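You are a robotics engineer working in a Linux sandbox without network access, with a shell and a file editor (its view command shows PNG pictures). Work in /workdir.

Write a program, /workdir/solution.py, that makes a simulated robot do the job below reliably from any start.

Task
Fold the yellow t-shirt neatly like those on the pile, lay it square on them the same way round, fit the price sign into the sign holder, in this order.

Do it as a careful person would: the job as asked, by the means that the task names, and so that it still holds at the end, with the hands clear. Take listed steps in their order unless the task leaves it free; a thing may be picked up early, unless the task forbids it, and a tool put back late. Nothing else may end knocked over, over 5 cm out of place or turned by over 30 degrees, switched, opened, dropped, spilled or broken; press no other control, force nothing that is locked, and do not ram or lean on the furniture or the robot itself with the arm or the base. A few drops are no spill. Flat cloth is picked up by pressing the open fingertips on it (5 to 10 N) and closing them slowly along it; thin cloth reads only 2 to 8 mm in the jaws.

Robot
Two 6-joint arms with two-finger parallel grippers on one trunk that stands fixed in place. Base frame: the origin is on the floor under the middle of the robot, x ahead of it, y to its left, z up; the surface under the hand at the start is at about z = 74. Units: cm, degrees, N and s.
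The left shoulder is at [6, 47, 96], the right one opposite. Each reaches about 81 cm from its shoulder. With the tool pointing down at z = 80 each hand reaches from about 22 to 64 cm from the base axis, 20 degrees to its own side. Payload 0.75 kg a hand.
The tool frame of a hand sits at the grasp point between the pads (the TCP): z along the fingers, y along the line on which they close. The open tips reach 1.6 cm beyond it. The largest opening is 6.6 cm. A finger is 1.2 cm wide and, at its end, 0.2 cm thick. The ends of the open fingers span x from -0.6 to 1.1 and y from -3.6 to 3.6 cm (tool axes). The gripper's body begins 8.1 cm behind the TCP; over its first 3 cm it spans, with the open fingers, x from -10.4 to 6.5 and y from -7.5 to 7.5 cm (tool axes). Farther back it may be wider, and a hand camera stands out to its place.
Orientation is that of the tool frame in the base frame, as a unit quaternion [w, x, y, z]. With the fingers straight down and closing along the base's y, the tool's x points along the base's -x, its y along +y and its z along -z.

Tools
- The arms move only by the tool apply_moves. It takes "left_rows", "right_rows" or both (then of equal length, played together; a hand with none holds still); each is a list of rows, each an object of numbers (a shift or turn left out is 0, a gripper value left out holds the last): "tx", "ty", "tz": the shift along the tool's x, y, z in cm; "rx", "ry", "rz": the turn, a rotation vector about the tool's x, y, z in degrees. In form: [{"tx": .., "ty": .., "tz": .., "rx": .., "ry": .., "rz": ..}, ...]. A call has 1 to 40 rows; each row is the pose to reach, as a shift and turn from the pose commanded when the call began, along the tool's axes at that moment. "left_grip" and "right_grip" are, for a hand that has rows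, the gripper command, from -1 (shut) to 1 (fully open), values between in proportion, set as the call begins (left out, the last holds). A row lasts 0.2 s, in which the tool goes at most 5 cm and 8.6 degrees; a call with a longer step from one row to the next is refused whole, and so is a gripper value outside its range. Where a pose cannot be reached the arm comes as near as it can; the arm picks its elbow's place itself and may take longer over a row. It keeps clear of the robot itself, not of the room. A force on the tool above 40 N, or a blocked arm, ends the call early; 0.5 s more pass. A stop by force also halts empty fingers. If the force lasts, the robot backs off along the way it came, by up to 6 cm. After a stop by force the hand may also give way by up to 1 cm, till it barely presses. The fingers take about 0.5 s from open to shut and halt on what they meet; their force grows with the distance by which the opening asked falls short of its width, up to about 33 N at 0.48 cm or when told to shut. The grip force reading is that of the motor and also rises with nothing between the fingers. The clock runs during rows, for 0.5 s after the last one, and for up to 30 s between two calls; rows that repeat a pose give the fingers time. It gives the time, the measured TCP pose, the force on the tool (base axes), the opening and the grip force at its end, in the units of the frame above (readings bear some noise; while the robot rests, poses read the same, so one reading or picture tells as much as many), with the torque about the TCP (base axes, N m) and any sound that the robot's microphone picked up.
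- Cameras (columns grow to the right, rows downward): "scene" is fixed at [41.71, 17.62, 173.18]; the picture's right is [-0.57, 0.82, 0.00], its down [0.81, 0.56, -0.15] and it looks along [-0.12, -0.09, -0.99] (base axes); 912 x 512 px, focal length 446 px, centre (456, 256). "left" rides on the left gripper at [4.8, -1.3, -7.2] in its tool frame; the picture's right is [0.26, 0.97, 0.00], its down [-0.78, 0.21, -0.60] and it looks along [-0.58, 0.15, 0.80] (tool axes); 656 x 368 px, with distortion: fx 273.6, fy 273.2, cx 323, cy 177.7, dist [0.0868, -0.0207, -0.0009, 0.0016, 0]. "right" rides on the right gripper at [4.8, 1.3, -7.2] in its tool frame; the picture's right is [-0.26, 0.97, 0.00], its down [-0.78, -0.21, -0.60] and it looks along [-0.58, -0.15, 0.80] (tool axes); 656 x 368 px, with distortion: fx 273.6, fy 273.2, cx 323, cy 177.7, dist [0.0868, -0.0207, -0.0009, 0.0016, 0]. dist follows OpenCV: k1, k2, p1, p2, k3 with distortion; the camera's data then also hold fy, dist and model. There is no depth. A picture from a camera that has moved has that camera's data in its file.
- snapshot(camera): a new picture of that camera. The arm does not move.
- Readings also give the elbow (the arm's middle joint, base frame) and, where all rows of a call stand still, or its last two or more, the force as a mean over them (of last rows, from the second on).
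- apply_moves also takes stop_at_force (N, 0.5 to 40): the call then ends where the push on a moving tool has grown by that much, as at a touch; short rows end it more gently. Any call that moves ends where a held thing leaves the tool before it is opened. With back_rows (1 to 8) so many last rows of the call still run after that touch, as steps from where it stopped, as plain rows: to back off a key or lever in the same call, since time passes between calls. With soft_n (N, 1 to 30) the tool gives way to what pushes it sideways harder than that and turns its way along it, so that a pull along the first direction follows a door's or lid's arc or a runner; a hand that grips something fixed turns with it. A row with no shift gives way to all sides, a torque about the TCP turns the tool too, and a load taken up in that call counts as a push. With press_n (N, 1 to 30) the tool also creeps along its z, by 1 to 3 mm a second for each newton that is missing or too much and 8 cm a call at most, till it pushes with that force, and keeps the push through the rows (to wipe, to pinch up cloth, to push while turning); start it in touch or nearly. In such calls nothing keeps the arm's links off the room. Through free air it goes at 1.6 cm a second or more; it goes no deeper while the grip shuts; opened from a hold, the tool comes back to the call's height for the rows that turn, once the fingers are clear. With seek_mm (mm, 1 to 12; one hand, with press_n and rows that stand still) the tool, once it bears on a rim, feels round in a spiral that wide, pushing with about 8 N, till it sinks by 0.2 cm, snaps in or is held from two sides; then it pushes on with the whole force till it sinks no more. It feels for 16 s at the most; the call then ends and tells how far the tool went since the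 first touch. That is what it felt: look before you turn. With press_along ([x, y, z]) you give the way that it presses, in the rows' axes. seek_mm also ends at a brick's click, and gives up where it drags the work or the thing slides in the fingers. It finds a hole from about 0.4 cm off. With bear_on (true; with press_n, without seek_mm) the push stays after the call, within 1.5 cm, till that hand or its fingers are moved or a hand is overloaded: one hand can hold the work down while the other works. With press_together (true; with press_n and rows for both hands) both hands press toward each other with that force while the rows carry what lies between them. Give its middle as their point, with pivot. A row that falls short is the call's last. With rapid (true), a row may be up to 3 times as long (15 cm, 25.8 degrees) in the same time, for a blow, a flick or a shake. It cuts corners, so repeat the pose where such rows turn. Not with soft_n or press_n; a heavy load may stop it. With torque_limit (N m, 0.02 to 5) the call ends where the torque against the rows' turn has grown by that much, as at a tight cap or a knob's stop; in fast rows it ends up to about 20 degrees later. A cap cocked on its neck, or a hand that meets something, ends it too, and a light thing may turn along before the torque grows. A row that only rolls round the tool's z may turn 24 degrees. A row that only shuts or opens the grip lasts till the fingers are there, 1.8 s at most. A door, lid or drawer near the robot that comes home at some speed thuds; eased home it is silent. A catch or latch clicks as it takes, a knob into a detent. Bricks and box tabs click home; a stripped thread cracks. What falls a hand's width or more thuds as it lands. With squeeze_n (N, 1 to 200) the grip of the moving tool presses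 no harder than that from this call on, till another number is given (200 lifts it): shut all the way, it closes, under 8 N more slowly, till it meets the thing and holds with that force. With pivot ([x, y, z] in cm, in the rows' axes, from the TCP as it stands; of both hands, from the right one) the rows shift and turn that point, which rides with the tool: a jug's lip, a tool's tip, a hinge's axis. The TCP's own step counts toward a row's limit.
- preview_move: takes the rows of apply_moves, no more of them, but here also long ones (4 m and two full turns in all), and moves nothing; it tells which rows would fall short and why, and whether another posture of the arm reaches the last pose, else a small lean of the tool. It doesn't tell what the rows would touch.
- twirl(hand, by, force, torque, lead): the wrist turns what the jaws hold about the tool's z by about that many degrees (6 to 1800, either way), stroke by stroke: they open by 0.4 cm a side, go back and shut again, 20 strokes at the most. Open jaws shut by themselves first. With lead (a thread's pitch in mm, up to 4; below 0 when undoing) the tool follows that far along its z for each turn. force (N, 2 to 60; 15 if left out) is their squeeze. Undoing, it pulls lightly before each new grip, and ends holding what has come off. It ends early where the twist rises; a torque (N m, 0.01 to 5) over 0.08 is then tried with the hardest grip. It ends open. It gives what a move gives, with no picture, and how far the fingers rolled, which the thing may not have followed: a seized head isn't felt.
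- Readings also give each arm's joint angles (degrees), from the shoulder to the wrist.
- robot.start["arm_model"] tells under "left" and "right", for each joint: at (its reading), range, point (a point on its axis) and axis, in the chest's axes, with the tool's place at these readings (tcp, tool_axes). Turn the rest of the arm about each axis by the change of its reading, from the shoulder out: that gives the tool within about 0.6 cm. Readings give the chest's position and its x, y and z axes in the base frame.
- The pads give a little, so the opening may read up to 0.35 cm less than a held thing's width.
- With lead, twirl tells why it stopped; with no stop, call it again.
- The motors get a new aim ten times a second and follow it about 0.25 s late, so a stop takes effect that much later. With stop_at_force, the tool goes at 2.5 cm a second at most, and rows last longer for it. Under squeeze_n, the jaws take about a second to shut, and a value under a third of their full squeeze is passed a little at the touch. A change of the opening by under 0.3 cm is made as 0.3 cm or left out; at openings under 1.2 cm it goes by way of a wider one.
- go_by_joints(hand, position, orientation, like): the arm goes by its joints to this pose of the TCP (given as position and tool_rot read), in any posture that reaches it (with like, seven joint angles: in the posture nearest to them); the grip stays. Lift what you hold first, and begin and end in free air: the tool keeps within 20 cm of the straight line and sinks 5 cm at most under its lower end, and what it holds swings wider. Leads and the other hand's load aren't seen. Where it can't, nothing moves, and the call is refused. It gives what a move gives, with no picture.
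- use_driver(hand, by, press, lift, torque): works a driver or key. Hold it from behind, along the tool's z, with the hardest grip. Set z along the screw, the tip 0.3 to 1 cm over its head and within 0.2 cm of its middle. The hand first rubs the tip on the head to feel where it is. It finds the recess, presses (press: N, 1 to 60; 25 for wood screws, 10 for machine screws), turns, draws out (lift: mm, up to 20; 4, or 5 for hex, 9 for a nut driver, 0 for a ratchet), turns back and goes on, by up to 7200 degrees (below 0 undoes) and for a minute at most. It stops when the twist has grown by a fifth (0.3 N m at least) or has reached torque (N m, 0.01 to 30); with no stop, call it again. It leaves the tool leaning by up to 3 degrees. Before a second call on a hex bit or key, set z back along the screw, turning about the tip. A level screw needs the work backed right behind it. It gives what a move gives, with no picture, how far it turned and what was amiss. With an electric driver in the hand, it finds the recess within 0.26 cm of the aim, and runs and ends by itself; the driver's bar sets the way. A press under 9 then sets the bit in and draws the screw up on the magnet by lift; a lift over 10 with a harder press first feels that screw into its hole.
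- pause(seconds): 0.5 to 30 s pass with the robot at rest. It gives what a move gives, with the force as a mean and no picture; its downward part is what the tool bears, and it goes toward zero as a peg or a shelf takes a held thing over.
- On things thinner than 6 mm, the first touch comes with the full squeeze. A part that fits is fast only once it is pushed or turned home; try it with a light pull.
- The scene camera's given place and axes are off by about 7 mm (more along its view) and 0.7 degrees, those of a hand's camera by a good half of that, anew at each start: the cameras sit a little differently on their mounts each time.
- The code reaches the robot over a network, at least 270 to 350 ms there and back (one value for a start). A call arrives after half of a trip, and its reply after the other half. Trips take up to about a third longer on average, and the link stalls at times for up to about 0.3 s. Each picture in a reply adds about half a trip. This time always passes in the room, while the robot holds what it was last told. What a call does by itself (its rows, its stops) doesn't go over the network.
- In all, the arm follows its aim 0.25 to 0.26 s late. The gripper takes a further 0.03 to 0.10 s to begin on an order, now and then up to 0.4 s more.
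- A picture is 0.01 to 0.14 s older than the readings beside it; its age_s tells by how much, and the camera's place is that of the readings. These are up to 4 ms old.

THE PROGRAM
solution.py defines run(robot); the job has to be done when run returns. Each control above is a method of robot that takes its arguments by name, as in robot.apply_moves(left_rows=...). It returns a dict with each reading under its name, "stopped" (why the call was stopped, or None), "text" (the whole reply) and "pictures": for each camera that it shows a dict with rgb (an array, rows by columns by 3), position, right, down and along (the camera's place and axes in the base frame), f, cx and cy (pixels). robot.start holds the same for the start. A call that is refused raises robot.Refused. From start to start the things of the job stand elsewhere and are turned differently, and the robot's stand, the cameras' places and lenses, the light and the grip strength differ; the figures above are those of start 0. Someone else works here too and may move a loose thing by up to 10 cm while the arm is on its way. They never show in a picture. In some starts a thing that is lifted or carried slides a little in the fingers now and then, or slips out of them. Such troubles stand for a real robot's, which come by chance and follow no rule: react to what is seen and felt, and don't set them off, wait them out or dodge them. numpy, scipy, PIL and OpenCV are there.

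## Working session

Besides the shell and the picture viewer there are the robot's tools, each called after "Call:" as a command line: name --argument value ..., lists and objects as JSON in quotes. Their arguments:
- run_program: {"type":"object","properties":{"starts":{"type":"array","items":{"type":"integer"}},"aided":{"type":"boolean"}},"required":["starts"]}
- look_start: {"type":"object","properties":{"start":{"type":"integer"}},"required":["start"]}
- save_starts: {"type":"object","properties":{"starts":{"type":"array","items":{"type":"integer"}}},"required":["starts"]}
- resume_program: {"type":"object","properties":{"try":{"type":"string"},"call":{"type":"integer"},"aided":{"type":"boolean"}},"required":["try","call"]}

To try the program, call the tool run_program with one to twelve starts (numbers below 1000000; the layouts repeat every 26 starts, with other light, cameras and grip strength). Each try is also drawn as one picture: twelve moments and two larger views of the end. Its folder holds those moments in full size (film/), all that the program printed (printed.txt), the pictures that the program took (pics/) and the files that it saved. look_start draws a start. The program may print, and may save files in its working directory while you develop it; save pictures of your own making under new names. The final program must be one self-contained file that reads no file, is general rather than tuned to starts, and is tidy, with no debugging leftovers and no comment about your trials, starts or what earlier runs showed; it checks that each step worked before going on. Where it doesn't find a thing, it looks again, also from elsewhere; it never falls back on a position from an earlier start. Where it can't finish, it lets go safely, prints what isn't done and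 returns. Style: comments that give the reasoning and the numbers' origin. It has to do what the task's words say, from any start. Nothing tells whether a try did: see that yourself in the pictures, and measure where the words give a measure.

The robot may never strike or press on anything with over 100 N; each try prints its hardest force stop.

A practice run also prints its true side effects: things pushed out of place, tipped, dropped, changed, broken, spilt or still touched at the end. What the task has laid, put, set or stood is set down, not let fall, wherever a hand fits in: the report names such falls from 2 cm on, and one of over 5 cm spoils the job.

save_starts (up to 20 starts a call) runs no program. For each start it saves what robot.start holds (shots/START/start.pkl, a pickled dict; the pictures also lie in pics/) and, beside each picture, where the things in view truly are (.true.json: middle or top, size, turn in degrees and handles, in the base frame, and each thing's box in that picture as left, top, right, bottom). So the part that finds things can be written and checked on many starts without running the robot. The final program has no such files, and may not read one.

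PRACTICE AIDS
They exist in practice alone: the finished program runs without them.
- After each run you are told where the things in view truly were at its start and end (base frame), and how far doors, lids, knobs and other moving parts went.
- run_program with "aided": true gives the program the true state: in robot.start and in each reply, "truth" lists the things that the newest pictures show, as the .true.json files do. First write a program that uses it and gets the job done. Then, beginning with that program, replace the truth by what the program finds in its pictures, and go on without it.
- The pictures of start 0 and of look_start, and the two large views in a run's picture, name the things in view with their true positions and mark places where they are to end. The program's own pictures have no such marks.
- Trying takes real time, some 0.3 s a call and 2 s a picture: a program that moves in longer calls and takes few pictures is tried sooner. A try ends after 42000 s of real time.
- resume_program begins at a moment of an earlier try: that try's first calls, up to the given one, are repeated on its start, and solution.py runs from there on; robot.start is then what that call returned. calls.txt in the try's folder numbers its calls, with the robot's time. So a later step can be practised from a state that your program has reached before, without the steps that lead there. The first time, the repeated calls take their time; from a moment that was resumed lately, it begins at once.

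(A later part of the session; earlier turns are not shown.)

```bash
cd /workdir && cat src/p5.py | head -300
```

```text
# ---------------------------------------------------------------- the job

SIDES = {"left": 1, "right": -1}


class Grip(NamedTuple):
    """A pinch of cloth: where, the hand's heading, the jaws' opening, the shift for another try,
    the least tilt of the hand, its roll, which lowers the finger on its right, and how thick
    a good hold reads at least."""
    spot: np.ndarray
    heading: float
    jaws: float
    shift: np.ndarray
    tilt: float = 0.0
    roll: float = 0.0
    thick: float = HELD


class Job:
    def __init__(self, robot):
        self.robot, self.arms = robot, Arms(robot)
        self.camera_error = ()
        self.mounts = {hand: np.zeros(3) for hand in HANDS}      # the hand cameras' errors
        self.room = self.home = self.last_view = None
        self.heap_moved = False
        self.taken_at = {}          # for each hand that holds something, the pose it took it in

    # ------------------------------------------------------------ looking

    def picture(self, camera):
        return self.robot.snapshot(camera=camera)["pictures"][camera]

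    def scene(self):
        return View(self.picture("scene"), *self.camera_error)

    def hand_view(self, hand):
        picture = self.picture(hand)
        (read, read_turn), (true, true_turn) = self.arms.reading(hand), self.arms.pose(hand)
        turn, lens = true_turn * read_turn.inv(), np.array(picture["position"]) - read
        return View(picture, true + turn.apply(lens) + true_turn.apply(self.mounts[hand]) - read - lens, turn)

    def views(self, *spots):
        """The scene with the hands out of it; then, if more is asked for, each spot from a hand."""
        self.arms.park()
        self.last_view = self.scene()
        yield self.last_view
        for spot in spots:
            hand = min(HANDS, key=lambda hand: distance(hand, spot))
            # The camera sees past the fingers best some 20 cm ahead of a hand held this high.
            out = way(bearing(hand, spot)) * max(distance(hand, spot) - 20, 24)
            self.arms.go(hand, radial(hand, at(SHOULDER[hand] + out, 112), 10), jaws=6.6, hold=2)
            view = self.hand_view(hand)
            self.arms.park()
            yield view

    def search(self, finder, *spots):
        return next((found for found in map(finder, self.views(*spots)) if found is not None), None)

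    def find(self, what, finder, *spots):
        found = self.search(finder, *spots)
        if found is None:
            raise Trouble(f"the {what} is not to be seen")
        return found

    def disturbed(self):
        """Whether there now is cloth where the last look showed bare table: someone has moved it."""
        bare = ndimage.binary_erosion(Chart.of(self.last_view, "table", TABLE) > 0.5, iterations=3)
        view = self.scene()
        # The darkest sides of the arms may take on any hue.
        area = np.sum(bare & (Chart.of(view, "cloth", TABLE) > 0.5) & (Chart.of(view, "light", TABLE) > -0.5)) * Chart.STEP ** 2
        log('DISTURBED', area)  #DEV
        return area > 12

    def calibrate(self):
        """Show the shut fingertips to the scene camera, to make arms and camera agree."""
        arms, picture = self.arms, self.picture("scene")
        empty, sightings = View(picture), []
        # Wrists bent down and up by turns, which tells the forearm's error from the waist's.
        for count, (z, dx, dy, least) in enumerate([(104, 8, 10, 30), (104, -4, 10, 30), (94, -4, 10, 85), (94, 8, 10, 85),
                                                    (98, 2, 14, 85), (108, 2, 7, 60)]):
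            if count >= 4 and all(sum(seen[0] == hand for seen in sightings) >= 3 for hand in HANDS):
                break
            axis = empty.axes[2]
            middle = np.clip(empty.position + axis * (z - empty.position[2]) / axis[2], (36, -6, z), (46, 12, z))
            poses = {}
            for hand, side in SIDES.items():
                point = middle + vec(dx, dy * side, 0)
                # Seen from less than 60 degrees off its length, the gripper hides its fingertips.
                tilts = [tilt for tilt in range(least, 90, 5)
                         if aim(bearing(hand, point), tilt).apply(UP) @ unit(point - empty.position) < 0.5]
                poses[hand] = leaned(hand, point, aim(bearing(hand, point), min(tilts, default=90)))
            arms.move({hand: [pose] for hand, pose in poses.items()}, dict.fromkeys(HANDS, 0), hold=2)
            view = self.scene()
            for hand in HANDS:
                point, turn = arms.reading(hand)
                tip = point + TIP * turn.apply(UP)
                offset = fingertip_offset(view, empty, tip, turn.apply(UP))
                if offset is not None:
                    sightings.append((hand, (point, turn), view.project(tip + offset)))
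        self.camera_error, errors = fit_errors(picture, sightings)
        log('CAL', len(sightings), self.camera_error[0], self.camera_error[1].as_rotvec(degrees=True), *errors.values())  #DEV
        for hand in HANDS:
            arms.set_errors(hand, errors[hand])

    def calibrate_hand_camera(self, hand, *spots):
        """Show a hand's camera its own open fingers, with the table behind them."""
        for spot in spots:
            self.arms.go(hand, radial(hand, at(spot, 93)), jaws=6.6, hold=2)
            error = mount_error(View(self.picture(hand)), *self.arms.reading(hand))
            if error is not None:
                self.mounts[hand] = error
                return

    def survey(self):
        """Find the holder, the sign and the pile, and map the table."""
        self.arms.park()
        self.calibrate()
        ahead = [vec(x, y, 0) for x in (40, 60) for y in (-15, 15)]
        holder = self.find("sign holder", find_holder, *ahead)
        sign = self.find("sign", lambda view: find_sign(view, holder), holder(-10), holder(-10, -12), holder(10))
        self.home = self.find("pile", find_pile, *ahead[::-1])
        self.room = Room(self.last_view, holder, sign, self.home)
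        self.calibrate_hand_camera("right", holder(-8, -3), holder(-14, -8), holder(0, 0), holder(-14, 0))
        log('SURVEY', holder, sign, self.home, 'edge', self.room.edge)  #DEV

    def check_things(self):
        """Note where pile and sign are in the last view, in case someone has moved them."""
        room, view = self.room, self.last_view
        room.sign, pile = find_sign(view, room.holder) or room.sign, find_pile(view, room.pile)
        if pile and not pile.near(room.pile, 1.5, 8):
            log('PILE MOVED', room.pile, pile)  #DEV
            self.home = Place(self.home.origin + pile.origin - room.pile.origin,
                              self.home.heading + pile.heading - room.pile.heading)
            room.pile = pile

    def hover(self, points):
        """Bring the hands over these points. False if things were moved since the last look."""
        self.arms.move({hand: [radial(hand, at(point, 93))] for hand, point in points.items()})
        return not self.disturbed()

    def look_again(self):
        next(self.views())
        self.check_things()

    # ------------------------------------------------------------ the pile

    def drag(self, hand, start, shift, turn, jaws):
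        """Press the open fingertips on something and draw it along by friction, turning it."""
        arms, heading = self.arms, bearing(hand, start + shift / 2)
        shift = shift + 0.6 * unit(shift)         # the soft arm ends about that short
        steps = [(start + shift * share, heading + turn * (share - 0.5)) for share in np.linspace(0, 1, 7)]
        tilt = next((tilt for tilt in range(10, 47, 3) if all(posture(hand, *touching(*step, tilt))[0] > 1 for step in steps)), 47)
        poses = [touching(*step, tilt) for step in steps]
        arms.touch_down({hand: poses[0]}, {hand: jaws})
        arms.press(hand, 8)
        off = arms.aimed[hand][0] - poses[0][0]
        arms.go(hand, *[(point + off, rotation) for point, rotation in poses[1:]], step=1, hold=1, **arms.pressing(hand, 8))
        arms.lift([hand], 8)

    def bring_pile(self):
        """Draw the pile to where both hands reach it."""
        room = self.room
        for count in range(5):
            _, stroke = room.plan(self.home)
            log('PLAN', _, stroke)  #DEV
            if stroke is None:
                return
            if self.hover({stroke.hand: stroke.start}):
                self.drag(stroke.hand, at(stroke.start, PILE_TOP), stroke.shift, stroke.pile.heading - room.pile.heading, 6.6)
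                room.pile = self.find("pile", lambda view: find_pile(view, stroke.pile), stroke.pile.origin)
                log('PILE want', stroke.pile, 'got', room.pile, room.lay_cost(room.pile.origin, room.pile.heading))  #DEV
                if room.lay_cost(room.pile.origin, room.pile.heading) < 2.5 + 1.5 * count and room.return_cost(self.home) < 10:
                    return
            else:
                self.look_again()
        # Stretched arms still lay the shirt well up to a cost of about 20.
        if room.lay_cost(room.pile.origin, room.pile.heading) > 25:
            raise Trouble("the pile does not come within reach")

    def push_pile(self):
        """Push the pile homeward by its lowest shirt; pressing on top would only shift the new one."""
        arms, room = self.arms, self.room
        if self.home.near(room.pile, *MAY_STAY) or room.push_home(self.home) is None:
            return
        rim = room.pile.to_base(Likeness.POINTS)
        stack = self.find("pile", lambda view: Likeness(view, room.pile) if view.sees(rim).mean() > 0.55 else None, room.pile.origin)
        for _ in range(8):
            stroke = None if self.home.near(room.pile, *MAY_STAY) else room.push_home(self.home)
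            if stroke is None:
                break
            log('PUSH', stroke)  #DEV
            hand, along = stroke.hand, unit(stroke.shift)
            length = np.linalg.norm(stroke.shift) + 0.5      # the soft arm ends about that short
            points = [at(stroke.start + along * s, TABLE + 1.3) for s in (*np.linspace(-RUN_UP, length, 5), length - 2.5)]
            poses = [touching(point, *level(hand, point, stroke.heading, 25)) for point in points]
            if self.hover({hand: points[0]}):
                arms.go(hand, leaned(hand, poses[0][0] + UP * 9, poses[0][1]), jaws=0)
                arms.go(hand, (poses[0][0] + UP * 7 - at(arms.lag(hand), 0), poses[0][1]))
                arms.go(hand, (arms.aimed[hand][0] - UP * 7, poses[0][1]), step=2)
                lag = arms.lag(hand)
                arms.go(hand, *[(point - lag, turn) for point, turn in poses], step=1)
                arms.lift([hand], 10)
            room.pile = self.find("pile", lambda view: stack.find(view, stroke.pile), stroke.pile.origin)
            log('PILE want', stroke.pile, 'got', room.pile, 'home', self.home)  #DEV

    def return_pile(self):
        self.push_pile()
        if not self.home.near(self.room.pile, 4.5, 28):
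            raise Trouble("the pile cannot be pushed home")

    # ------------------------------------------------------------ the shirt

    def find_shirt(self):
        """The points that the loose shirt covers, from a view that shows all of it."""
        def whole(view):
            cloth = loose_cloth(view, self.room.pile)
            return cloth if cloth is not None and whole_in_view(view, cloth) else None

        self.look_again()
        part = loose_cloth(self.last_view, self.room.pile)
        if part is not None and whole_in_view(self.last_view, part):
            return part
        spots = [] if part is None else [part.mean(0)]
        return self.find("shirt", whole, *spots, vec(52, 35, 0), vec(42, 22, 0), vec(60, 20, 0))

    def slide_heap(self, middle, spots, goal):
        """Slide the heap by its top till the right sleeve's spot is at the goal, the other left of it."""
        arms = self.arms
        turn = Rot.from_euler("z", wrap(80 - heading_of(spots["left"] - spots["right"])), degrees=True)
        point, lean = radial("left", at(middle, TABLE + 2.6))
        arms.go("left", (point + UP * 6, lean), (point, lean), jaws=6.6, step=3)
        arms.set_jaws({"left": 0})
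        end = leaned("left", at(goal + turn.apply(middle - spots["right"]), TABLE + 3.5), turn * aim(bearing("left", point)))
        for _ in range(3):                        # the loose folds give, which the robot reports as a loss
            if arms.go("left", end, step=3):
                break
        arms.set_jaws({"left": 4.3})
        arms.lift(["left"], 14)

    def tow(self, spot, goal):
        """Draw a sleeve's end over the table with the left hand."""
        self.pinch({"left": Grip(spot, bearing("left", spot), 4, -1.2 * way(bearing("left", spot)))})
        turn = self.arms.aimed["left"][1]
        self.carry({"left": [leaned("left", at(point, TABLE + 3.5), turn) for point in (spot, goal)]}, step=2)
        self.release(["left"], 3)

    def place_heap(self, pile):
        """Get the heap clear of a pile at that place, and both sleeves' ends within reach. Gives these."""
        for count in range(5):
            cloth = self.find_shirt()
            # As first found, the right cuff stands open, and its top seems to stick out farthest.
            room, (right, left) = self.room.with_things(pile=pile), sleeve_ends(cloth, 0 if self.heap_moved else -25)
            # A fold of the heap lies on the left sleeve, from 2 cm behind its end on.
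            ends = Place(left, heading_of(left - right) - 90)
            spots = {"right": right + 1.5 * ends.left, "left": ends(0.5, -1.2)}
            spare, goal = min(room.pinch_room(hand, spot) for hand, spot in spots.items()), room.heap_place()
            miss = np.linalg.norm(spots["right"] - goal)
            log('HEAP', len(cloth) / 16, cloth.mean(0), *spots.values(), spare, room.to_pile(cloth).min(), goal)  #DEV
            spots = self.cheat(spots, cloth)  #DEV
            if (spare > -0.7 * count and room.to_pile(cloth).min() > -count) or miss < 2:
                return spots
            if self.heap_moved and room.pinch_room("left", spots["right"]) > -2 and miss < 16:
                if self.hover({"left": spots["right"]}):
                    self.tow(spots["right"], goal)
            elif self.hover({"left": cloth.mean(0)}):
                self.slide_heap(cloth.mean(0), spots, goal)
                self.heap_moved = True
        raise Trouble("the shirt's sleeves do not come within reach")

    def pinch(self, grips):
        """Press the open fingertips on the cloth and shut them along it, hand after hand.
        Gives the headings that the hands came to have."""
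        arms, headings = self.arms, {}
        for count in range(4):
            poses = {}
            for hand, grip in grips.items():
                spot = at(grip.spot, self.room.height(grip.spot) + 0.3)
                headings[hand], tilt = level(hand, spot, grip.heading, grip.tilt)
                poses[hand] = swung(touching(spot, headings[hand], tilt), spot, way(headings[hand]), grip.roll)
            arms.touch_down(poses, {hand: grip.jaws for hand, grip in grips.items()})
            for hand in grips:
                arms.press(hand, 6)
                arms.set_jaws({hand: 1.3}, **arms.pressing(hand, 6))
                self.shut_on_cloth(hand)
            self.taken_at.update(poses)
            # After a miss the fingers try again close by, opened wider. In the end a thin hold has to do.
            grips = {hand: grip._replace(spot=grip.spot + grip.shift, jaws=min(grip.jaws + 0.7, 6.6))
                     for hand, grip in grips.items() if arms.opening(hand) < (grip.thick if count < 2 else HELD)}
            if not grips:
                return headings
            arms.set_jaws({hand: grip.jaws for hand, grip in grips.items()})
        raise Trouble("the fingers get no hold of the cloth")

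    def shut_on_cloth(self, hand):
        """Jaws that meet cloth slowly halt at a few newtons; eased and shut anew, they grip fully."""
        arms = self.arms
        point, turn = arms.aimed[hand]
        arms.play({hand: [(point - 0.3 * UP, turn)]}, {hand: 0})
```

```bash
cd /workdir && cat src/p5.py | sed -n 301,570p
```

```text
        out = [(arms.opening(hand), arms.reply[hand + "_grip_force"])]  #DEV
        for ease in (0.1, 0.1, 0.3):
            if arms.reply[hand + "_grip_force"] > 14:
                break
            arms.set_jaws({hand: arms.opening(hand) + ease})
            arms.set_jaws({hand: 0})
            out.append((arms.opening(hand), arms.reply[hand + "_grip_force"]))  #DEV
        log('GRIP', hand, out)  #DEV

    def check_hold(self, hands=HANDS):
        if any(self.arms.opening(hand) < HELD for hand in hands):
            raise Slip("the shirt slipped from the fingers")

    def carry(self, routes, **options):
        """Move the hands with the cloth in them."""
        self.arms.move(routes, stops=1, **options)
        self.check_hold(routes)
        # The soft arms trail by up to 5 cm.
        if any(np.linalg.norm(self.arms.pose(hand)[0] - poses[-1][0]) > 7 for hand, poses in routes.items()):
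            raise Trouble("the arms do not get through with the shirt")

    def lead(self, stages, pose):
        """Carry cloth through stages, each a point for each hand's fingertips. What a hand misses
        at one stage is made up for at the next, so that both keep level with each other."""
        arms, extra = self.arms, dict.fromkeys(HANDS, 0)
        for stage in stages:
            self.carry({hand: [pose(hand, point + extra[hand])] for hand, point in stage.items()}, step=2.5)
            extra = {hand: np.clip(extra[hand] + point - arms.tip(hand), -3.5, 3.5) for hand, point in stage.items()}
            log('   miss', *[arms.tip(hand) - point for hand, point in stage.items()])  #DEV
            self.peek()  #DEV

    def release(self, hands, jaws):
        self.arms.set_jaws(dict.fromkeys(hands, jaws))
        self.arms.lift(hands, 9, step=3)
        self.taken_at.clear()

    def leave_fold(self, outward):
        """Let go of a fold so that the open fingers stroke it flat as they leave it."""
        arms = self.arms
        arms.set_jaws(dict.fromkeys(HANDS, 2.5))
        arms.move({hand: [(point + 3.5 * outward + 0.9 * UP, turn)] for hand, (point, turn) in arms.aimed.items()}, step=1.5)
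        self.release(HANDS, 2.5)

    def let_go(self):
        """Put whatever is held back where it was taken, and clear the hands."""
        arms = self.arms
        held = {hand: pose for hand, pose in self.taken_at.items()
                if arms.opening(hand) > HELD and arms.reply[hand + "_grip_force"] > 2}
        if held:
            arms.move({hand: [leaned(hand, at(point, max(arms.pose(hand)[0][2], point[2] + 5)), turn)]
                       for hand, (point, turn) in held.items()}, step=3)
            arms.move({hand: [(point + UP, turn)] for hand, (point, turn) in held.items()}, step=2, stop_at_force=15)
            self.release(list(held), 6.6)
        arms.park()

    def lift_heap(self):
        """Take the heap by both sleeves' ends, and draw them out of it."""
        for _ in range(4):
            spots = self.place_heap(self.room.pile)
            if self.hover(spots):
                break
        across = unit(spots["left"] - spots["right"])
        self.pinch({hand: Grip(spots[hand], heading_of(across), 4, -0.7 * side * across) for hand, side in SIDES.items()})
        # The heap's bulk lies on the shoulders, and would wrap round them if they were lifted
        # straight up. Drawn ahead, low and taut, they come out from under it. The right hand has
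        # to clear the pile.
        line = Place(spots["left"], -12)
        span = np.linalg.norm(spots["left"] - spots["right"])
        self.carry({"left": [carrying("left", line(ahead, 0, z), 15) for ahead, z in ((1, 79), (8, 82), (18, 88), (18, 96))],
                    "right": [carrying("right", line(ahead, -width, z), 15)
                              for ahead, width, z in ((1, span, 87), (8, span / 2 + 18, 89), (18, 42, 91), (18, 43, 96))]}, step=3)

    def lift_sleeves(self, hem):
        """Take the shirt up again by its sleeves, where they were laid. Gives half the hands' span."""
        room, spots = self.room, {}
        for hand, side in SIDES.items():
            sleeve = hem.to_base(combinations(np.arange(23, 35, 0.5), SPREAD_FROM[1] + side * np.arange(14, SLEEVE - 0.5, 0.5), [TABLE]))

            def end(view):
                # Well within the cloth, as far out as there is room for a pinch, and near the hands' line.
                solid = np.all([view.sample("cloth", sleeve + way(heading)) > 0.5 for heading in range(0, 360, 60)], 0)
                points = sleeve[solid & (room.pinch_room(hand, sleeve) > -2)]
                own = hem.to_own(points)
                return points[(side * own[:, 1] - 0.2 * np.abs(own[:, 0] - 28.5)).argmax()] if len(points) > 8 else None

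            spots[hand] = self.find(f"shirt's {hand} sleeve", end, sleeve.mean(0))
        log('SLEEVES', *[hem.to_own(spot) for spot in spots.values()])  #DEV
        self.hover(spots)
        self.pinch({hand: Grip(spots[hand], hem.heading + 90, 4, -0.7 * side * hem.left) for hand, side in SIDES.items()})
        self.carry({hand: [carrying(hand, at(spot, 96), 15)] for hand, spot in spots.items()}, step=3)
        return np.linalg.norm(spots["left"] - spots["right"]) / 2

    def shake_out(self, hem, half_span):
        """Shake the shirt out as it hangs by its sleeves, and lay it down face up, its hem there."""
        arms, room, middle = self.arms, self.room, Place(hem(*SPREAD_FROM), hem.heading)

        def routes(*path):
            points = {hand: [middle(ahead, half_span * side, z) for ahead, z in path] for hand, side in SIDES.items()}
            return {hand: [carrying(hand, at(point, max(point[2], room.height(point, 3) + 4)), 15) for point in points[hand]]
                    for hand in HANDS}

        self.carry(routes((12, 117)))
        arms.play(routes(*[(ahead, 117) for ahead in (16, 18, 14, 9, 6, 10, 15, 18, 14, 10, 7, 5, 4, 3)]), rapid=True)
        self.carry(routes((0, 115)), hold=5)
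        # The hem hangs 26 to 33 cm under the hands. It has to land early in either case, for cloth
        # that is still slack at the end falls back over the chest in a roll.
        self.carry(routes((-3, 109), (-1.5, 106), (1.5, 99.5), (9, 94), (26, 83), (29.5, 80)), step=3)
        self.release(HANDS, 4)

    def over_seams(self, line):
        """Bring the hands over the side seams of the shirt that should lie at about that line.
        Gives the line as it is seen; None if the shirt doesn't lie flat."""
        for _ in range(5):
            line = self.search(lambda view: find_flat(view, line), line(-10))
            if line is None:
                break
            self.check_things()
            spots = {hand: line(0, SEAM * side) for hand, side in SIDES.items()}
            beyond = distance("right", spots["right"]) - 70
            if beyond > 2:
                shift = -line.left * (beyond + 1)
                if self.hover({"left": spots["right"]}):
                    self.tow(spots["right"], spots["right"] + shift)
                    line = Place(line.origin + shift, line.heading)
            elif self.hover(spots):
                return line
        return None

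    def spread_and_double(self):
        """Spread the shirt out and double it. It is spread anew if it doesn't come to lie flat, and
        put back where it was taken if a hand loses it."""
        hem = None
        for _ in range(6):
            try:
                if hem is None:
                    self.lift_heap()
                    _, place = self.room.flat_place()
                    log('FLAT PLAN', place)  #DEV
                    self.shake_out(place, SLEEVE)
                    hem = place
                line = self.over_seams(Place(hem(HALF), hem.heading))
                if line:
                    return self.double(line)
                self.shake_out(hem, self.lift_sleeves(hem))
            except Slip:
                log('SLIP')  #DEV
                self.let_go()
        raise Trouble("the shirt does not lie spread out")

    def double(self, line):
        """Lift the shirt by its side seams, at that line across it, and lay it down doubled."""
        room = self.room
        # The left hand creeps ahead by 0.5 cm as it presses. Front and back together read 0.24 cm or
        # more; if it holds the front alone, the back sags and draws the left side into a pleat.
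        headings = self.pinch({"left": Grip(line(-0.5, SEAM + 0.3), line.heading + 90, 3.5, -0.3 * line.ahead, thick=0.225),
                               "right": Grip(line(0, 0.3 - SEAM), line.heading + 90, 3.5, 0.4 * line.left, thick=0.16)})
        fold = Place(room.pile(*DOUBLED), room.pile.heading)
        log('DOUBLED PLAN', fold, room.pile)  #DEV

        def pose(hand, point, place=fold):
            # The hands turn with the shirt, lest they curl its sides.
            return carrying(hand, point, 35, headings[hand] + place.heading - line.heading - bearing(hand, point))

        def stages(place, *path):
            # The left side comes down beside the pile.
            return [{hand: place(along, SEAM * side + 0.3, PILE_TOP + z - 2.5 * (hand == "left")) for hand, side in SIDES.items()}
                    for along, z in path]

        # Both halves must hang free, although a rising arm trails by 5 cm.
        self.carry({hand: [pose(hand, stage[hand], line) for stage in stages(line, (3, 11), (6, 34))] for hand in HANDS}, step=3.5)
        self.carry({hand: [pose(hand, point)] for hand, point in stages(fold, (TRAIL, 32))[0].items()}, step=3.5, hold=3)
        self.lead(stages(fold, (TRAIL, 26), (TRAIL, 20), (TRAIL - 6, 16), (12, 9.5), (5.5, 4), (3, 2.3), (0.8, 1.8)), pose)
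        self.leave_fold(-fold.ahead)
        return fold

    def has_hem(self, fold):
        """Raise the right hand in an arc about the left one. If it holds the hem as well as the
        shoulder, that draws the hem's left corner in, and bare table shows where it lay."""
        arms = self.arms
        point, turn = arms.aimed["right"]
        corner = fold.to_base(combinations(np.arange(17, 25, 0.25), np.arange(9, 20, 0.25), [TABLE]))
        corner = corner[self.last_view.sample("cloth", corner) > 0.5]
        self.carry({"right": [leaned("right", point + UP * z - fold.ahead * back, turn) for z, back in ((5, 0.5), (10, 2))]}, step=2.5)
        bared = np.sum(self.scene().sample("table", corner) > 0.5) / 16
        log('HEM', len(corner) / 16, bared, arms.opening("right"), arms.pose("right")[0] - point)  #DEV
        # Where the corner is out of view, the thickness tells: the shoulder alone reads 0.33 at most.
        if bared > 3 if len(corner) > 400 else arms.opening("right") > 0.35:
            return True
        self.carry({"right": [(point + UP * z - fold.ahead * back, turn) for z, back in ((4, 0.5), (0.6, 0))]}, step=2)
        return False

    def take_crease(self, fold):
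        """Pinch the doubled shirt at both ends of its right crease. Gives how far along the pile
        each hand has to set its pinch down, and the hands' headings."""
        arms, pile = self.arms, self.room.pile
        for _ in range(4):
            fold = self.search(lambda view: find_doubled(view, fold), fold(11))
            if fold is None:
                raise Trouble("the shirt does not lie neatly doubled")
            neck = Place(fold(NECK), fold.heading)
            neck = find_collar(self.last_view, neck, PILE_TOP + 1.4) or neck
            # The left hand's fingers would slide off the pile's end.
            near = max(NEAR_PINCH, -9.7 - pile.to_own(fold.origin)[0])
            spots = {"right": neck(FAR_PINCH - NECK, -CREASE), "left": fold(near, -CREASE)}
            if self.hover(spots):
                break
        # The jaws close across the crease, which forms it. Fingers that both rest on the top sheets
        # leave the hem behind; so the right hand is turned and rolled till one bears on the hem.
        # The other one keeps 1 cm clear of the collar, which it would drag along.
        far = Grip(spots["right"], fold.heading + 33, 5.4, -1.2 * fold.ahead, 35, 6)
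        headings = self.pinch({"right": far, "left": Grip(spots["left"], fold.heading - 15, 4, 1.2 * fold.ahead, 45)})
        spots = {hand: arms.tip(hand) for hand in HANDS}
        log('HELD AT', *[fold.to_own(self.arms.tip(hand)) for hand in HANDS], *[pile.to_own(self.arms.tip(hand)) for hand in HANDS], headings)  #DEV
        for ahead, left in ((0.5, -0.5), (-0.9, -1), (1.2, -0.8)):
            if self.has_hem(fold):
                break
            arms.set_jaws({"right": far.jaws})
            headings.update(self.pinch({"right": far._replace(spot=far.spot + ahead * fold.ahead + left * fold.left)}))
            spots["right"] = arms.tip("right")
        short = np.clip(DOUBLED[0] - pile.to_own(fold.origin)[0], -1.5, 1.5)
        return {hand: pile.to_own(spot)[0] + 0.8 * short for hand, spot in spots.items()}, headings

    def lay(self, along, headings):
        """Hang the doubled shirt from its right crease and lay it on the pile in a Z."""
        pile = self.room.pile

        def pose(hand, point):
            # A hand that twisted would pleat the cloth. Both lean away from each other.
            toward, tilt = (-45, 50) if hand == "left" else (-5, 35)
            lean = Rot.from_rotvec(way(headings[hand] + toward - 90) * tilt, degrees=True)
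            return leaned(hand, carrying(hand, point)[0], lean * aim(headings[hand]))

        def stages(*path):
            # The fold's end hangs lower and farther right than the collar's. The left hand makes up
            # for that, which swings the lower edge toward it; so both hands keep ahead while high.
            extra = {"left": vec(1.6, 0.6, 1.0), "right": vec(1.6, 0, 0)}
            return [{hand: pile(*vec(along[hand], left, PILE_TOP + z) + extra[hand] * ramp(z, 2, 10.8)) for hand in HANDS}
                    for left, z in path]

        self.carry({hand: [pose(hand, at(self.arms.tip(hand), PILE_TOP + 13))] for hand in HANDS}, step=2.5, hold=1)
        self.carry({hand: [pose(hand, stage[hand]) for stage in stages((-1, 25), (-6.5, 38))] for hand in HANDS}, step=3.5, hold=2)
        # The left sleeve and flap go down leftward, and are drawn on a little, which smooths them.
        self.lead(stages((-6.5, 33), (-6.5, 27.5), (-1.5, 22.2), (3, 17.3), (7, 17.3), (11, 17.3), (10.6, 13.2))
                  # The front goes back over them, while the right flap trails under it.
                  + stages((8, 12.3), (4, 10), (-3, 5), (-5.9, 2.9), (-5.9, 2.9)), pose)
        self.leave_fold(-pile.left)

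    def fold_shirt(self):
        room = self.room
        cost, stroke = room.plan(self.home)
        if room.with_things(sign=room.sign_aside()).plan(self.home)[0] < cost - 4:
            self.stand_sign_aside(self.pick_sign())
            cost, stroke = room.plan(self.home)
        if stroke:
            self.place_heap(stroke.pile)
        self.bring_pile()
        self.lay(*self.take_crease(self.spread_and_double()))
        state(self, 'laid', room.pile)  #DEV
        self.inspect()  #DEV
        if not self.search(lambda view: packet_is_neat(view, room.pile) or None, room.pile.origin):
            raise Trouble("the shirt does not lie neatly folded and square on the pile")
```

```bash
cd /workdir && cat src/p1.py src/p2.py
```

```text
"""Fold the yellow t-shirt, lay it on the pile, then fit the price sign into its holder.

Units are cm, degrees and N, in the base frame. A "heading" is an angle about the vertical,
0 being straight ahead.
"""
import copy
from typing import NamedTuple

import cv2
import numpy as np
from scipy import ndimage
from scipy.optimize import least_squares, minimize
from scipy.spatial.transform import Rotation as Rot

TABLE = 74.0
HANDS = ("left", "right")
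SHOULDER = {"left": np.array([6.0, 47.0, 96.0]), "right": np.array([6.0, -47.0, 96.0])}
UP = np.array([0.0, 0.0, 1.0])
TIP = 1.6                       # the fingertips' reach beyond the TCP
HELD = 0.08                     # cloth in the jaws reads 0.12 cm or more, empty jaws 0.05 at most

# Sizes of the things, as measured on them.
PILE_LONG, PILE_WIDE, PILE_TOP = 22.9, 18.9, 78.2
STACK_TOP = 81.5                # with the folded shirt on it
SIGN_WIDE, SIGN_THICK, SIGN_HIGH = 5.0, 1.2, 5.0
HOLDER_LONG, HOLDER_WIDE, HOLDER_TOP = 8.0, 4.15, 76.0
SLOT_FLOOR = 74.6
MAY_STAY = (3.6, 22.0)          # a pile moved and turned by less is safely within 5 cm and 30 degrees

# The shirt is doubled across first, on the pile. Both long folds then come from one move: it hangs
# from its right crease and is laid on the pile again with a turn of direction at the left crease.
HALF = 22.2                     # from the hem to the pinches that leave the hem level with the shoulders
NECK = 21.8                     # from the cross fold to the neck then
SEAM = 14.1                     # from the middle to the pinches at the side seams, 1.8 cm inside them
SLEEVE = 22.3                   # from the middle to the pinches at the sleeves' ends
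SPREAD_FROM = (-1.0, -2.5)      # the hands' line, about the hem: it lands that much ahead and to the left
CREASE = 8.1                    # from the middle to the long folds, which bulge by 1 cm more
NEAR_PINCH, FAR_PINCH = 2.0, 19.8   # from the cross fold to the left and the right hand's pinch
TRAIL = 25.5                    # the doubled shirt is laid over this way, so that it trails flat
DOUBLED = (-11.2, CREASE - 4.7)  # its fold's middle on the pile: both pinches have the pile under them


class Trouble(Exception):
    """A step did not work; the message says what was seen or felt."""


class Slip(Trouble):
    """The shirt has left the fingers."""


# ---------------------------------------------------------------- geometry

def vec(*values):
    return np.array(values, float)


def at(point, z):
    """The point moved to height z."""
    return vec(point[0], point[1], z)


def unit(v):
    return v / np.linalg.norm(v)


def way(heading):
    angle = np.radians(heading)
    return np.stack([np.cos(angle), np.sin(angle), 0 * angle], -1)


def heading_of(v):
    return np.degrees(np.arctan2(v[..., 1], v[..., 0]))


def wrap(angle):
    return (angle + 180) % 360 - 180


def nearest_turn(angle, target, period=180):
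    """The angle, plus whole periods, that is nearest to the target."""
    return angle + period * round((target - angle) / period)


def ramp(x, zero, one):
    return np.clip((x - zero) / (one - zero), 0, 1)


def combinations(*ranges):
    return np.stack(np.meshgrid(*ranges, indexing="ij"), -1).reshape(-1, len(ranges)).astype(float)


class Place:
    """A point on the table with a heading: the frame in which a flat thing is described."""

    def __init__(self, origin, heading):
        self.origin, self.heading = at(origin, 0), float(heading)
        self.ahead, self.left = way(heading), way(heading + 90)

    def __call__(self, ahead, left=0.0, z=0.0):
        return self.origin + self.ahead * ahead + self.left * left + UP * z

    def to_base(self, points):
        return self.origin + points @ np.array([self.ahead, self.left, UP])

    def to_own(self, points):
        return (points - self.origin) @ np.array([self.ahead, self.left, UP]).T

    def gap(self, other):
        """How far another place is from this one, and by how much it is turned."""
        return np.linalg.norm(other.origin - self.origin), abs(wrap(other.heading - self.heading))

    def near(self, other, cm, degrees):
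        return bool(np.all(np.array(self.gap(other)) <= (cm, degrees)))

    def outside(self, points, long, wide):
        """How far points lie outside a rectangle about the origin; negative within it."""
        own = np.abs(self.to_own(points))
        return np.maximum(own[..., 0] - long / 2, own[..., 1] - wide / 2)


# ---------------------------------------------------------------- arms

UPPER_ARM, FOREARM, HAND = 30.59, 30.0, 20.0      # from the robot's arm model


def aim(heading, tilt=0.0):
    """The tool pointing down, then tipped toward the heading; its jaws close level, across it."""
    z = way(heading) * np.sin(np.radians(tilt)) - UP * np.cos(np.radians(tilt))
    y = way(heading + 90)
    return Rot.from_matrix(np.stack([np.cross(y, z), y, z], 1))


def bearing(hand, point):
    return heading_of(point - SHOULDER[hand])


def distance(hand, points):
    return np.linalg.norm((points - SHOULDER[hand])[..., :2], axis=-1)


def reach(z, tilt=None):
    """How far from its shoulder a hand gets at height z, with that tilt or else with the best.

    The shoulder's stop leaves the elbow 30.23 out and at z = 100.65 at the lowest.
    """
    if tilt is None:
        return 30.23 + np.sqrt(np.maximum((FOREARM + HAND) ** 2 - (z - 100.65) ** 2, 0))
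    t = np.radians(tilt)
    return 30.23 + HAND * np.sin(t) + np.sqrt(np.maximum(FOREARM ** 2 - (z + HAND * np.cos(t) - 100.65) ** 2, 0))


def forearm(hand, point, turn):
    """For a pose of the tool: the reach to spare (cm) and the direction of the forearm."""
    wrist = point - HAND * turn.apply(UP) - SHOULDER[hand]
    out, span = np.hypot(*wrist[:2]), np.linalg.norm(wrist)
    rise = np.arctan2(wrist[2], out)
    straight = UPPER_ARM + FOREARM
    spare = straight - span if rise > np.radians(8.75) else FOREARM - np.hypot(out - 30.23, wrist[2] - 4.65)
    span = min(span, straight - 0.01)
    rise += np.arccos((UPPER_ARM ** 2 + span ** 2 - FOREARM ** 2) / (2 * UPPER_ARM * span))
    return spare, unit(wrist - UPPER_ARM * (unit(at(wrist, 0)) * np.cos(rise) + UP * np.sin(rise)))


def posture(hand, point, turn):
    """The reach to spare (cm) and the bend of the wrist (degrees, below 0 if bent upward)."""
    spare, direction = forearm(hand, point, turn)
    along = turn.apply(UP)
    bend = np.degrees(np.arccos(np.clip(direction @ along, -1, 1)))
    return spare, np.copysign(bend, np.cross(direction, along) @ way(bearing(hand, point) + 90))


def swung(pose, pivot, axis, angle):
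    turn = Rot.from_rotvec(axis * angle, degrees=True)
    return pivot + turn.apply(pose[0] - pivot), turn * pose[1]


def rolled(hand, pose, angle):
    """The pose after a turn of the forearm about its length."""
    return swung(pose, pose[0] - HAND * pose[1].apply(UP), forearm(hand, *pose)[1], angle)


def true_pose(hand, read, errors):
    """Where a tool is that is read at a pose, given the errors (waist, forearm, x, y) of its arm."""
    point, turn = swung(rolled(hand, read, errors[1]), SHOULDER[hand], UP, errors[0])
    return point + at(errors[2:], 0), turn


def read_pose(hand, true, errors):
    return rolled(hand, swung((true[0] - at(errors[2:], 0), true[1]), SHOULDER[hand], UP, -errors[0]), -errors[1])


def leaned(hand, point, turn, spare=1.2, wish=0.0):
    """The pose, with the tool tipped away from the shoulder enough to reach the point, and on
    to the lean wished for, as long as the wrist stays bent: a straight one may roll the forearm over."""
    axis = way(bearing(hand, point) - 90)
    for lean in np.arange(0, 125, 1.5):
        option = Rot.from_rotvec(axis * lean, degrees=True) * turn
        room, bend = posture(hand, point, option)
        if bend < 15 or (bend < 114 and room >= spare and lean >= wish):     # the wrist's stop is at 126
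            break
    return point, option


def radial(hand, point, tilt=0.0, twist=0.0):
    """The easiest pose at a point: the tool in the arm's own plane, twisted about its length."""
    return leaned(hand, point, aim(bearing(hand, point) + twist), wish=tilt)


def carrying(hand, point, tilt=0.0, twist=0.0):
    """A pose for carrying cloth, aimed higher by the sag of the arm: 2 cm when it is stretched."""
    out = distance(hand, point)
    point = point + UP * 2 * ramp(out, 50, 78)
    point = point - way(bearing(hand, point)) * max(out - reach(point[2]) + 1, 0)
    return radial(hand, point, tilt, np.clip(twist, -160, 160))


def touching(point, heading, tilt):
    """The pose in which both fingertips rest on a surface at that point."""
    turn = aim(heading, tilt)
    return point - TIP * turn.apply(UP) + UP * 0.5 * np.sin(np.radians(tilt)), turn


def level(hand, point, heading, least=0.0):
    """Heading and tilt for fingertips resting at a point, as near as can be to the heading wished
    for or its opposite. Beyond 50 degrees of tilt the hand's camera would touch the surface."""
    outward, options = bearing(hand, point), []
    for heading in np.linspace(nearest_turn(heading, outward), outward, 9):
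        for tilt in np.arange(least, 48, 2.5):
            spare, bend = posture(hand, *touching(point, heading, tilt))
            if spare >= 1 and abs(bend) > 12:
                return heading, tilt
            options.append((spare, heading, tilt))
    return max(options)[1:]


def between(hand, a, b, share):
    """A pose on the way from a to b. Lean and twist are blended as seen from the arm's plane,
    for a nearly straight wrist that has to lean sideways makes the forearm roll over."""
    def parts(point, turn):
        own = Rot.from_euler("z", -bearing(hand, point), degrees=True) * turn * aim(0).inv()
        x, y, z = own.apply(UP)
        lean = vec(-y, x, 0) * np.arccos(np.clip(z, -1, 1)) / max(np.hypot(x, y), 1e-9)
        return lean + UP * (Rot.from_rotvec(lean).inv() * own).as_rotvec()[2]

    point = a[0] + (b[0] - a[0]) * share
    mixed = parts(*a) * (1 - share) + parts(*b) * share
    return point, (Rot.from_euler("z", bearing(hand, point), degrees=True) * Rot.from_rotvec(at(mixed, 0))
                   * Rot.from_rotvec(UP * mixed[2]) * aim(0))


class Arms:
    """Moves the hands through poses (point, rotation) given in the base frame."""

    def __init__(self, robot):
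        self.robot, self.reply = robot, robot.start
        self.errors = {hand: np.zeros(4) for hand in HANDS}
        self.aimed = {hand: self.pose(hand) for hand in HANDS}

    def reading(self, hand):
        w, x, y, z = self.reply[hand + "_tool_rot"]
        return np.array(self.reply[hand + "_position"], float), Rot.from_quat([x, y, z, w])

    def pose(self, hand):
        return true_pose(hand, self.reading(hand), self.errors[hand])

    def told(self, hand, pose):
        return read_pose(hand, pose, self.errors[hand])

    def set_errors(self, hand, errors):
        self.aimed[hand] = true_pose(hand, self.told(hand, self.aimed[hand]), errors)
        self.errors[hand] = errors

    def tip(self, hand):
        point, turn = self.pose(hand)
        return point + TIP * turn.apply(UP)

    def lag(self, hand):
        """Where the hand is, less where it is told to be: the soft joints trail and sag."""
        return self.pose(hand)[0] - self.aimed[hand][0]

    def opening(self, hand):
        return self.reply[hand + "_opening"]

    def play(self, rows, jaws=None, **options):
        """One row for each pose, jaws being openings in cm. True if all rows ran to their end."""
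        for first in range(0, len(next(iter(rows.values()))), 40):
            call = {hand + "_grip": float(np.clip(width / 3.3 - 1, -1, 1)) for hand, width in (jaws or {}).items()}
            for hand, poses in rows.items():
                origin, axes = self.told(hand, self.aimed[hand])
                steps = [[*axes.inv().apply(point - origin), *(axes.inv() * turn).as_rotvec(degrees=True)]
                         for point, turn in (self.told(hand, pose) for pose in poses[first:first + 40])]
                call[hand + "_rows"] = [dict(zip(("tx", "ty", "tz", "rx", "ry", "rz"), np.round(step, 3).tolist()))
                                        for step in steps]
            self.reply = self.robot.apply_moves(**call, **options)
            cut = bool(self.reply["stopped"]) or "out of reach" in self.reply["text"]
            for hand, poses in rows.items():
                self.aimed[hand] = poses[first:first + 40][-1]
            self.note(rows)  #DEV
            for hand in rows:
                if cut or "press_n" in options or "soft_n" in options:
                    self.aimed[hand] = self.pose(hand)
            if cut:
                return False
        return True

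    def cut_up(self, routes, step, keep_in_reach):
        rows = {hand: [] for hand in routes}
        last = dict(self.aimed)
        for goals in zip(*routes.values()):
            goals = dict(zip(routes, goals))
            # A row may turn by 8.6 degrees at most.
            count = max(max(np.linalg.norm(point - last[hand][0]) / step,
                            np.degrees((last[hand][1].inv() * turn).magnitude()) / 7.5)
                        for hand, (point, turn) in goals.items())
            count = max(1, int(np.ceil(count - 1e-6)))
            for hand, goal in goals.items():
                for i in range(1, count):
                    pose = between(hand, last[hand], goal, i / count)
                    short = keep_in_reach and posture(hand, *pose)[0] < 0.8
                    rows[hand].append(leaned(hand, *pose, spare=0.8) if short else pose)
                rows[hand].append(goal)
            last.update(goals)
        return rows

    def move(self, routes, jaws=None, step=4.5, hold=0, stops=0, **options):
        """Take each hand along its list of poses, in rows of that step, then hold for some rows.

        A call ends at a row that falls short, so the rest is sent again. After a stop that is
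        done only so many times, at half the speed, and not if a hand has lost what it held.
        """
        routes = self.cut_up(routes, step, True)
        for attempt in range(5):
            rows = self.cut_up(routes, step, False)
            if self.play({hand: poses + poses[-1:] * hold for hand, poses in rows.items()}, jaws, **options):
                return True
            misses = sum(np.linalg.norm([point - self.pose(hand)[0] for point, _ in poses], axis=1)
                         for hand, poses in routes.items())
            rest = misses.argmin() + 2
            if self.reply["stopped"]:
                stops, step = stops - 1 if all(self.opening(hand) > HELD for hand in routes) else -1, step / 2
            if stops < 0 or rest >= len(misses):
                break
            routes = {hand: poses[rest:] for hand, poses in routes.items()}
            for hand, poses in routes.items():
                if attempt and f"{hand} hand out of reach" in self.reply["text"] and poses[0][0][2] > 87:
                    self.jump(hand, poses[0])
        return False

    def go(self, hand, *poses, jaws=None, **options):
        return self.move({hand: poses}, None if jaws is None else {hand: jaws}, **options)

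    def settle(self, hand, pose, tries=3, **options):
        """Go to a pose, then aim past it by as much as the hand trails."""
        self.go(hand, pose, **options)
        for _ in range(tries):
            miss = pose[0] - self.pose(hand)[0]
            if np.linalg.norm(miss) < 0.15:
                break
            self.go(hand, (self.aimed[hand][0] + 0.8 * miss, pose[1]), hold=1)

    def creep(self, hand, pose, heights, **options):
        """Pass these heights over a pose in a straight line, making up at each for what the hand has
        missed: the joints' friction takes it 1 cm aside as it begins to rise or sink. False if stopped."""
        return all(self.go(hand, (self.aimed[hand][0] + 0.9 * (pose[0] + UP * height - self.pose(hand)[0]), pose[1]),
                           step=1, hold=1, **options) for height in heights)

    def touch_down(self, poses, jaws):
        """Bring the open fingertips from above to where they just touch, at these poses."""
        self.move({hand: [leaned(hand, point + UP * height, turn, 0.6) for height in (7, 2.4)]
                   for hand, (point, turn) in poses.items()}, jaws)
        self.move({hand: [(point - at(self.lag(hand), -0.3), turn)] for hand, (point, turn) in poses.items()}, step=0.8)

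    def lift(self, hands, height, **options):
        return self.move({hand: [leaned(hand, self.aimed[hand][0] + UP * height, self.aimed[hand][1])] for hand in hands}, **options)

    def set_jaws(self, jaws, **options):
        return self.play({hand: [self.aimed[hand]] for hand in jaws}, jaws, **options)

    def pressing(self, hand, force):
        """The options for a call that presses straight down."""
        return {"press_n": force, "press_along": self.aimed[hand][1].inv().apply(-UP).tolist()}

    def press(self, hand, force):
        """Press straight down, till the hand sinks no more."""
        for _ in range(3):
            before = self.pose(hand)[0][2]
            self.play({hand: [self.aimed[hand]] * 5}, **self.pressing(hand, force))
            if before - self.pose(hand)[0][2] < 0.9:
                return

    def jump(self, hand, pose):
        """Go by the joints, elbow up and forearm unrolled; this also frees a locked, straight arm."""
        point, turn = self.told(hand, pose)
        x, y, z, w = turn.as_quat().tolist()
        waist = bearing(hand, pose[0]) * (1 if hand == "right" else -1)
        try:
            self.reply = self.robot.go_by_joints(hand=hand, position=point.tolist(), orientation=[w, x, y, z],
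                                                 like=[float(waist), 0, 0, 90, 0, float(posture(hand, *pose)[1]), 0])
        except self.robot.Refused:
            self.play(self.cut_up(self.cut_up({hand: [pose]}, 4.5, True), 4.5, False))
            return
        self.aimed[hand] = self.pose(hand) if self.reply["stopped"] else pose
        self.note([hand])  #DEV

    def park(self, hands=HANDS):
        """Lift the hands and swing them out to the sides, out of the scene camera's view."""
        lifts = {hand: [leaned(hand, at(self.aimed[hand][0], max(self.aimed[hand][0][2], 96)), self.aimed[hand][1])]
                 for hand in hands if self.pose(hand)[0][2] < 95}
        if lifts:
            self.move(lifts)
        for hand in hands:
            pose = radial(hand, SHOULDER[hand] + way(30 if hand == "left" else -30) * 30 + UP * 14)
            if np.linalg.norm(self.pose(hand)[0] - pose[0]) > 5:
                self.jump(hand, pose)
```

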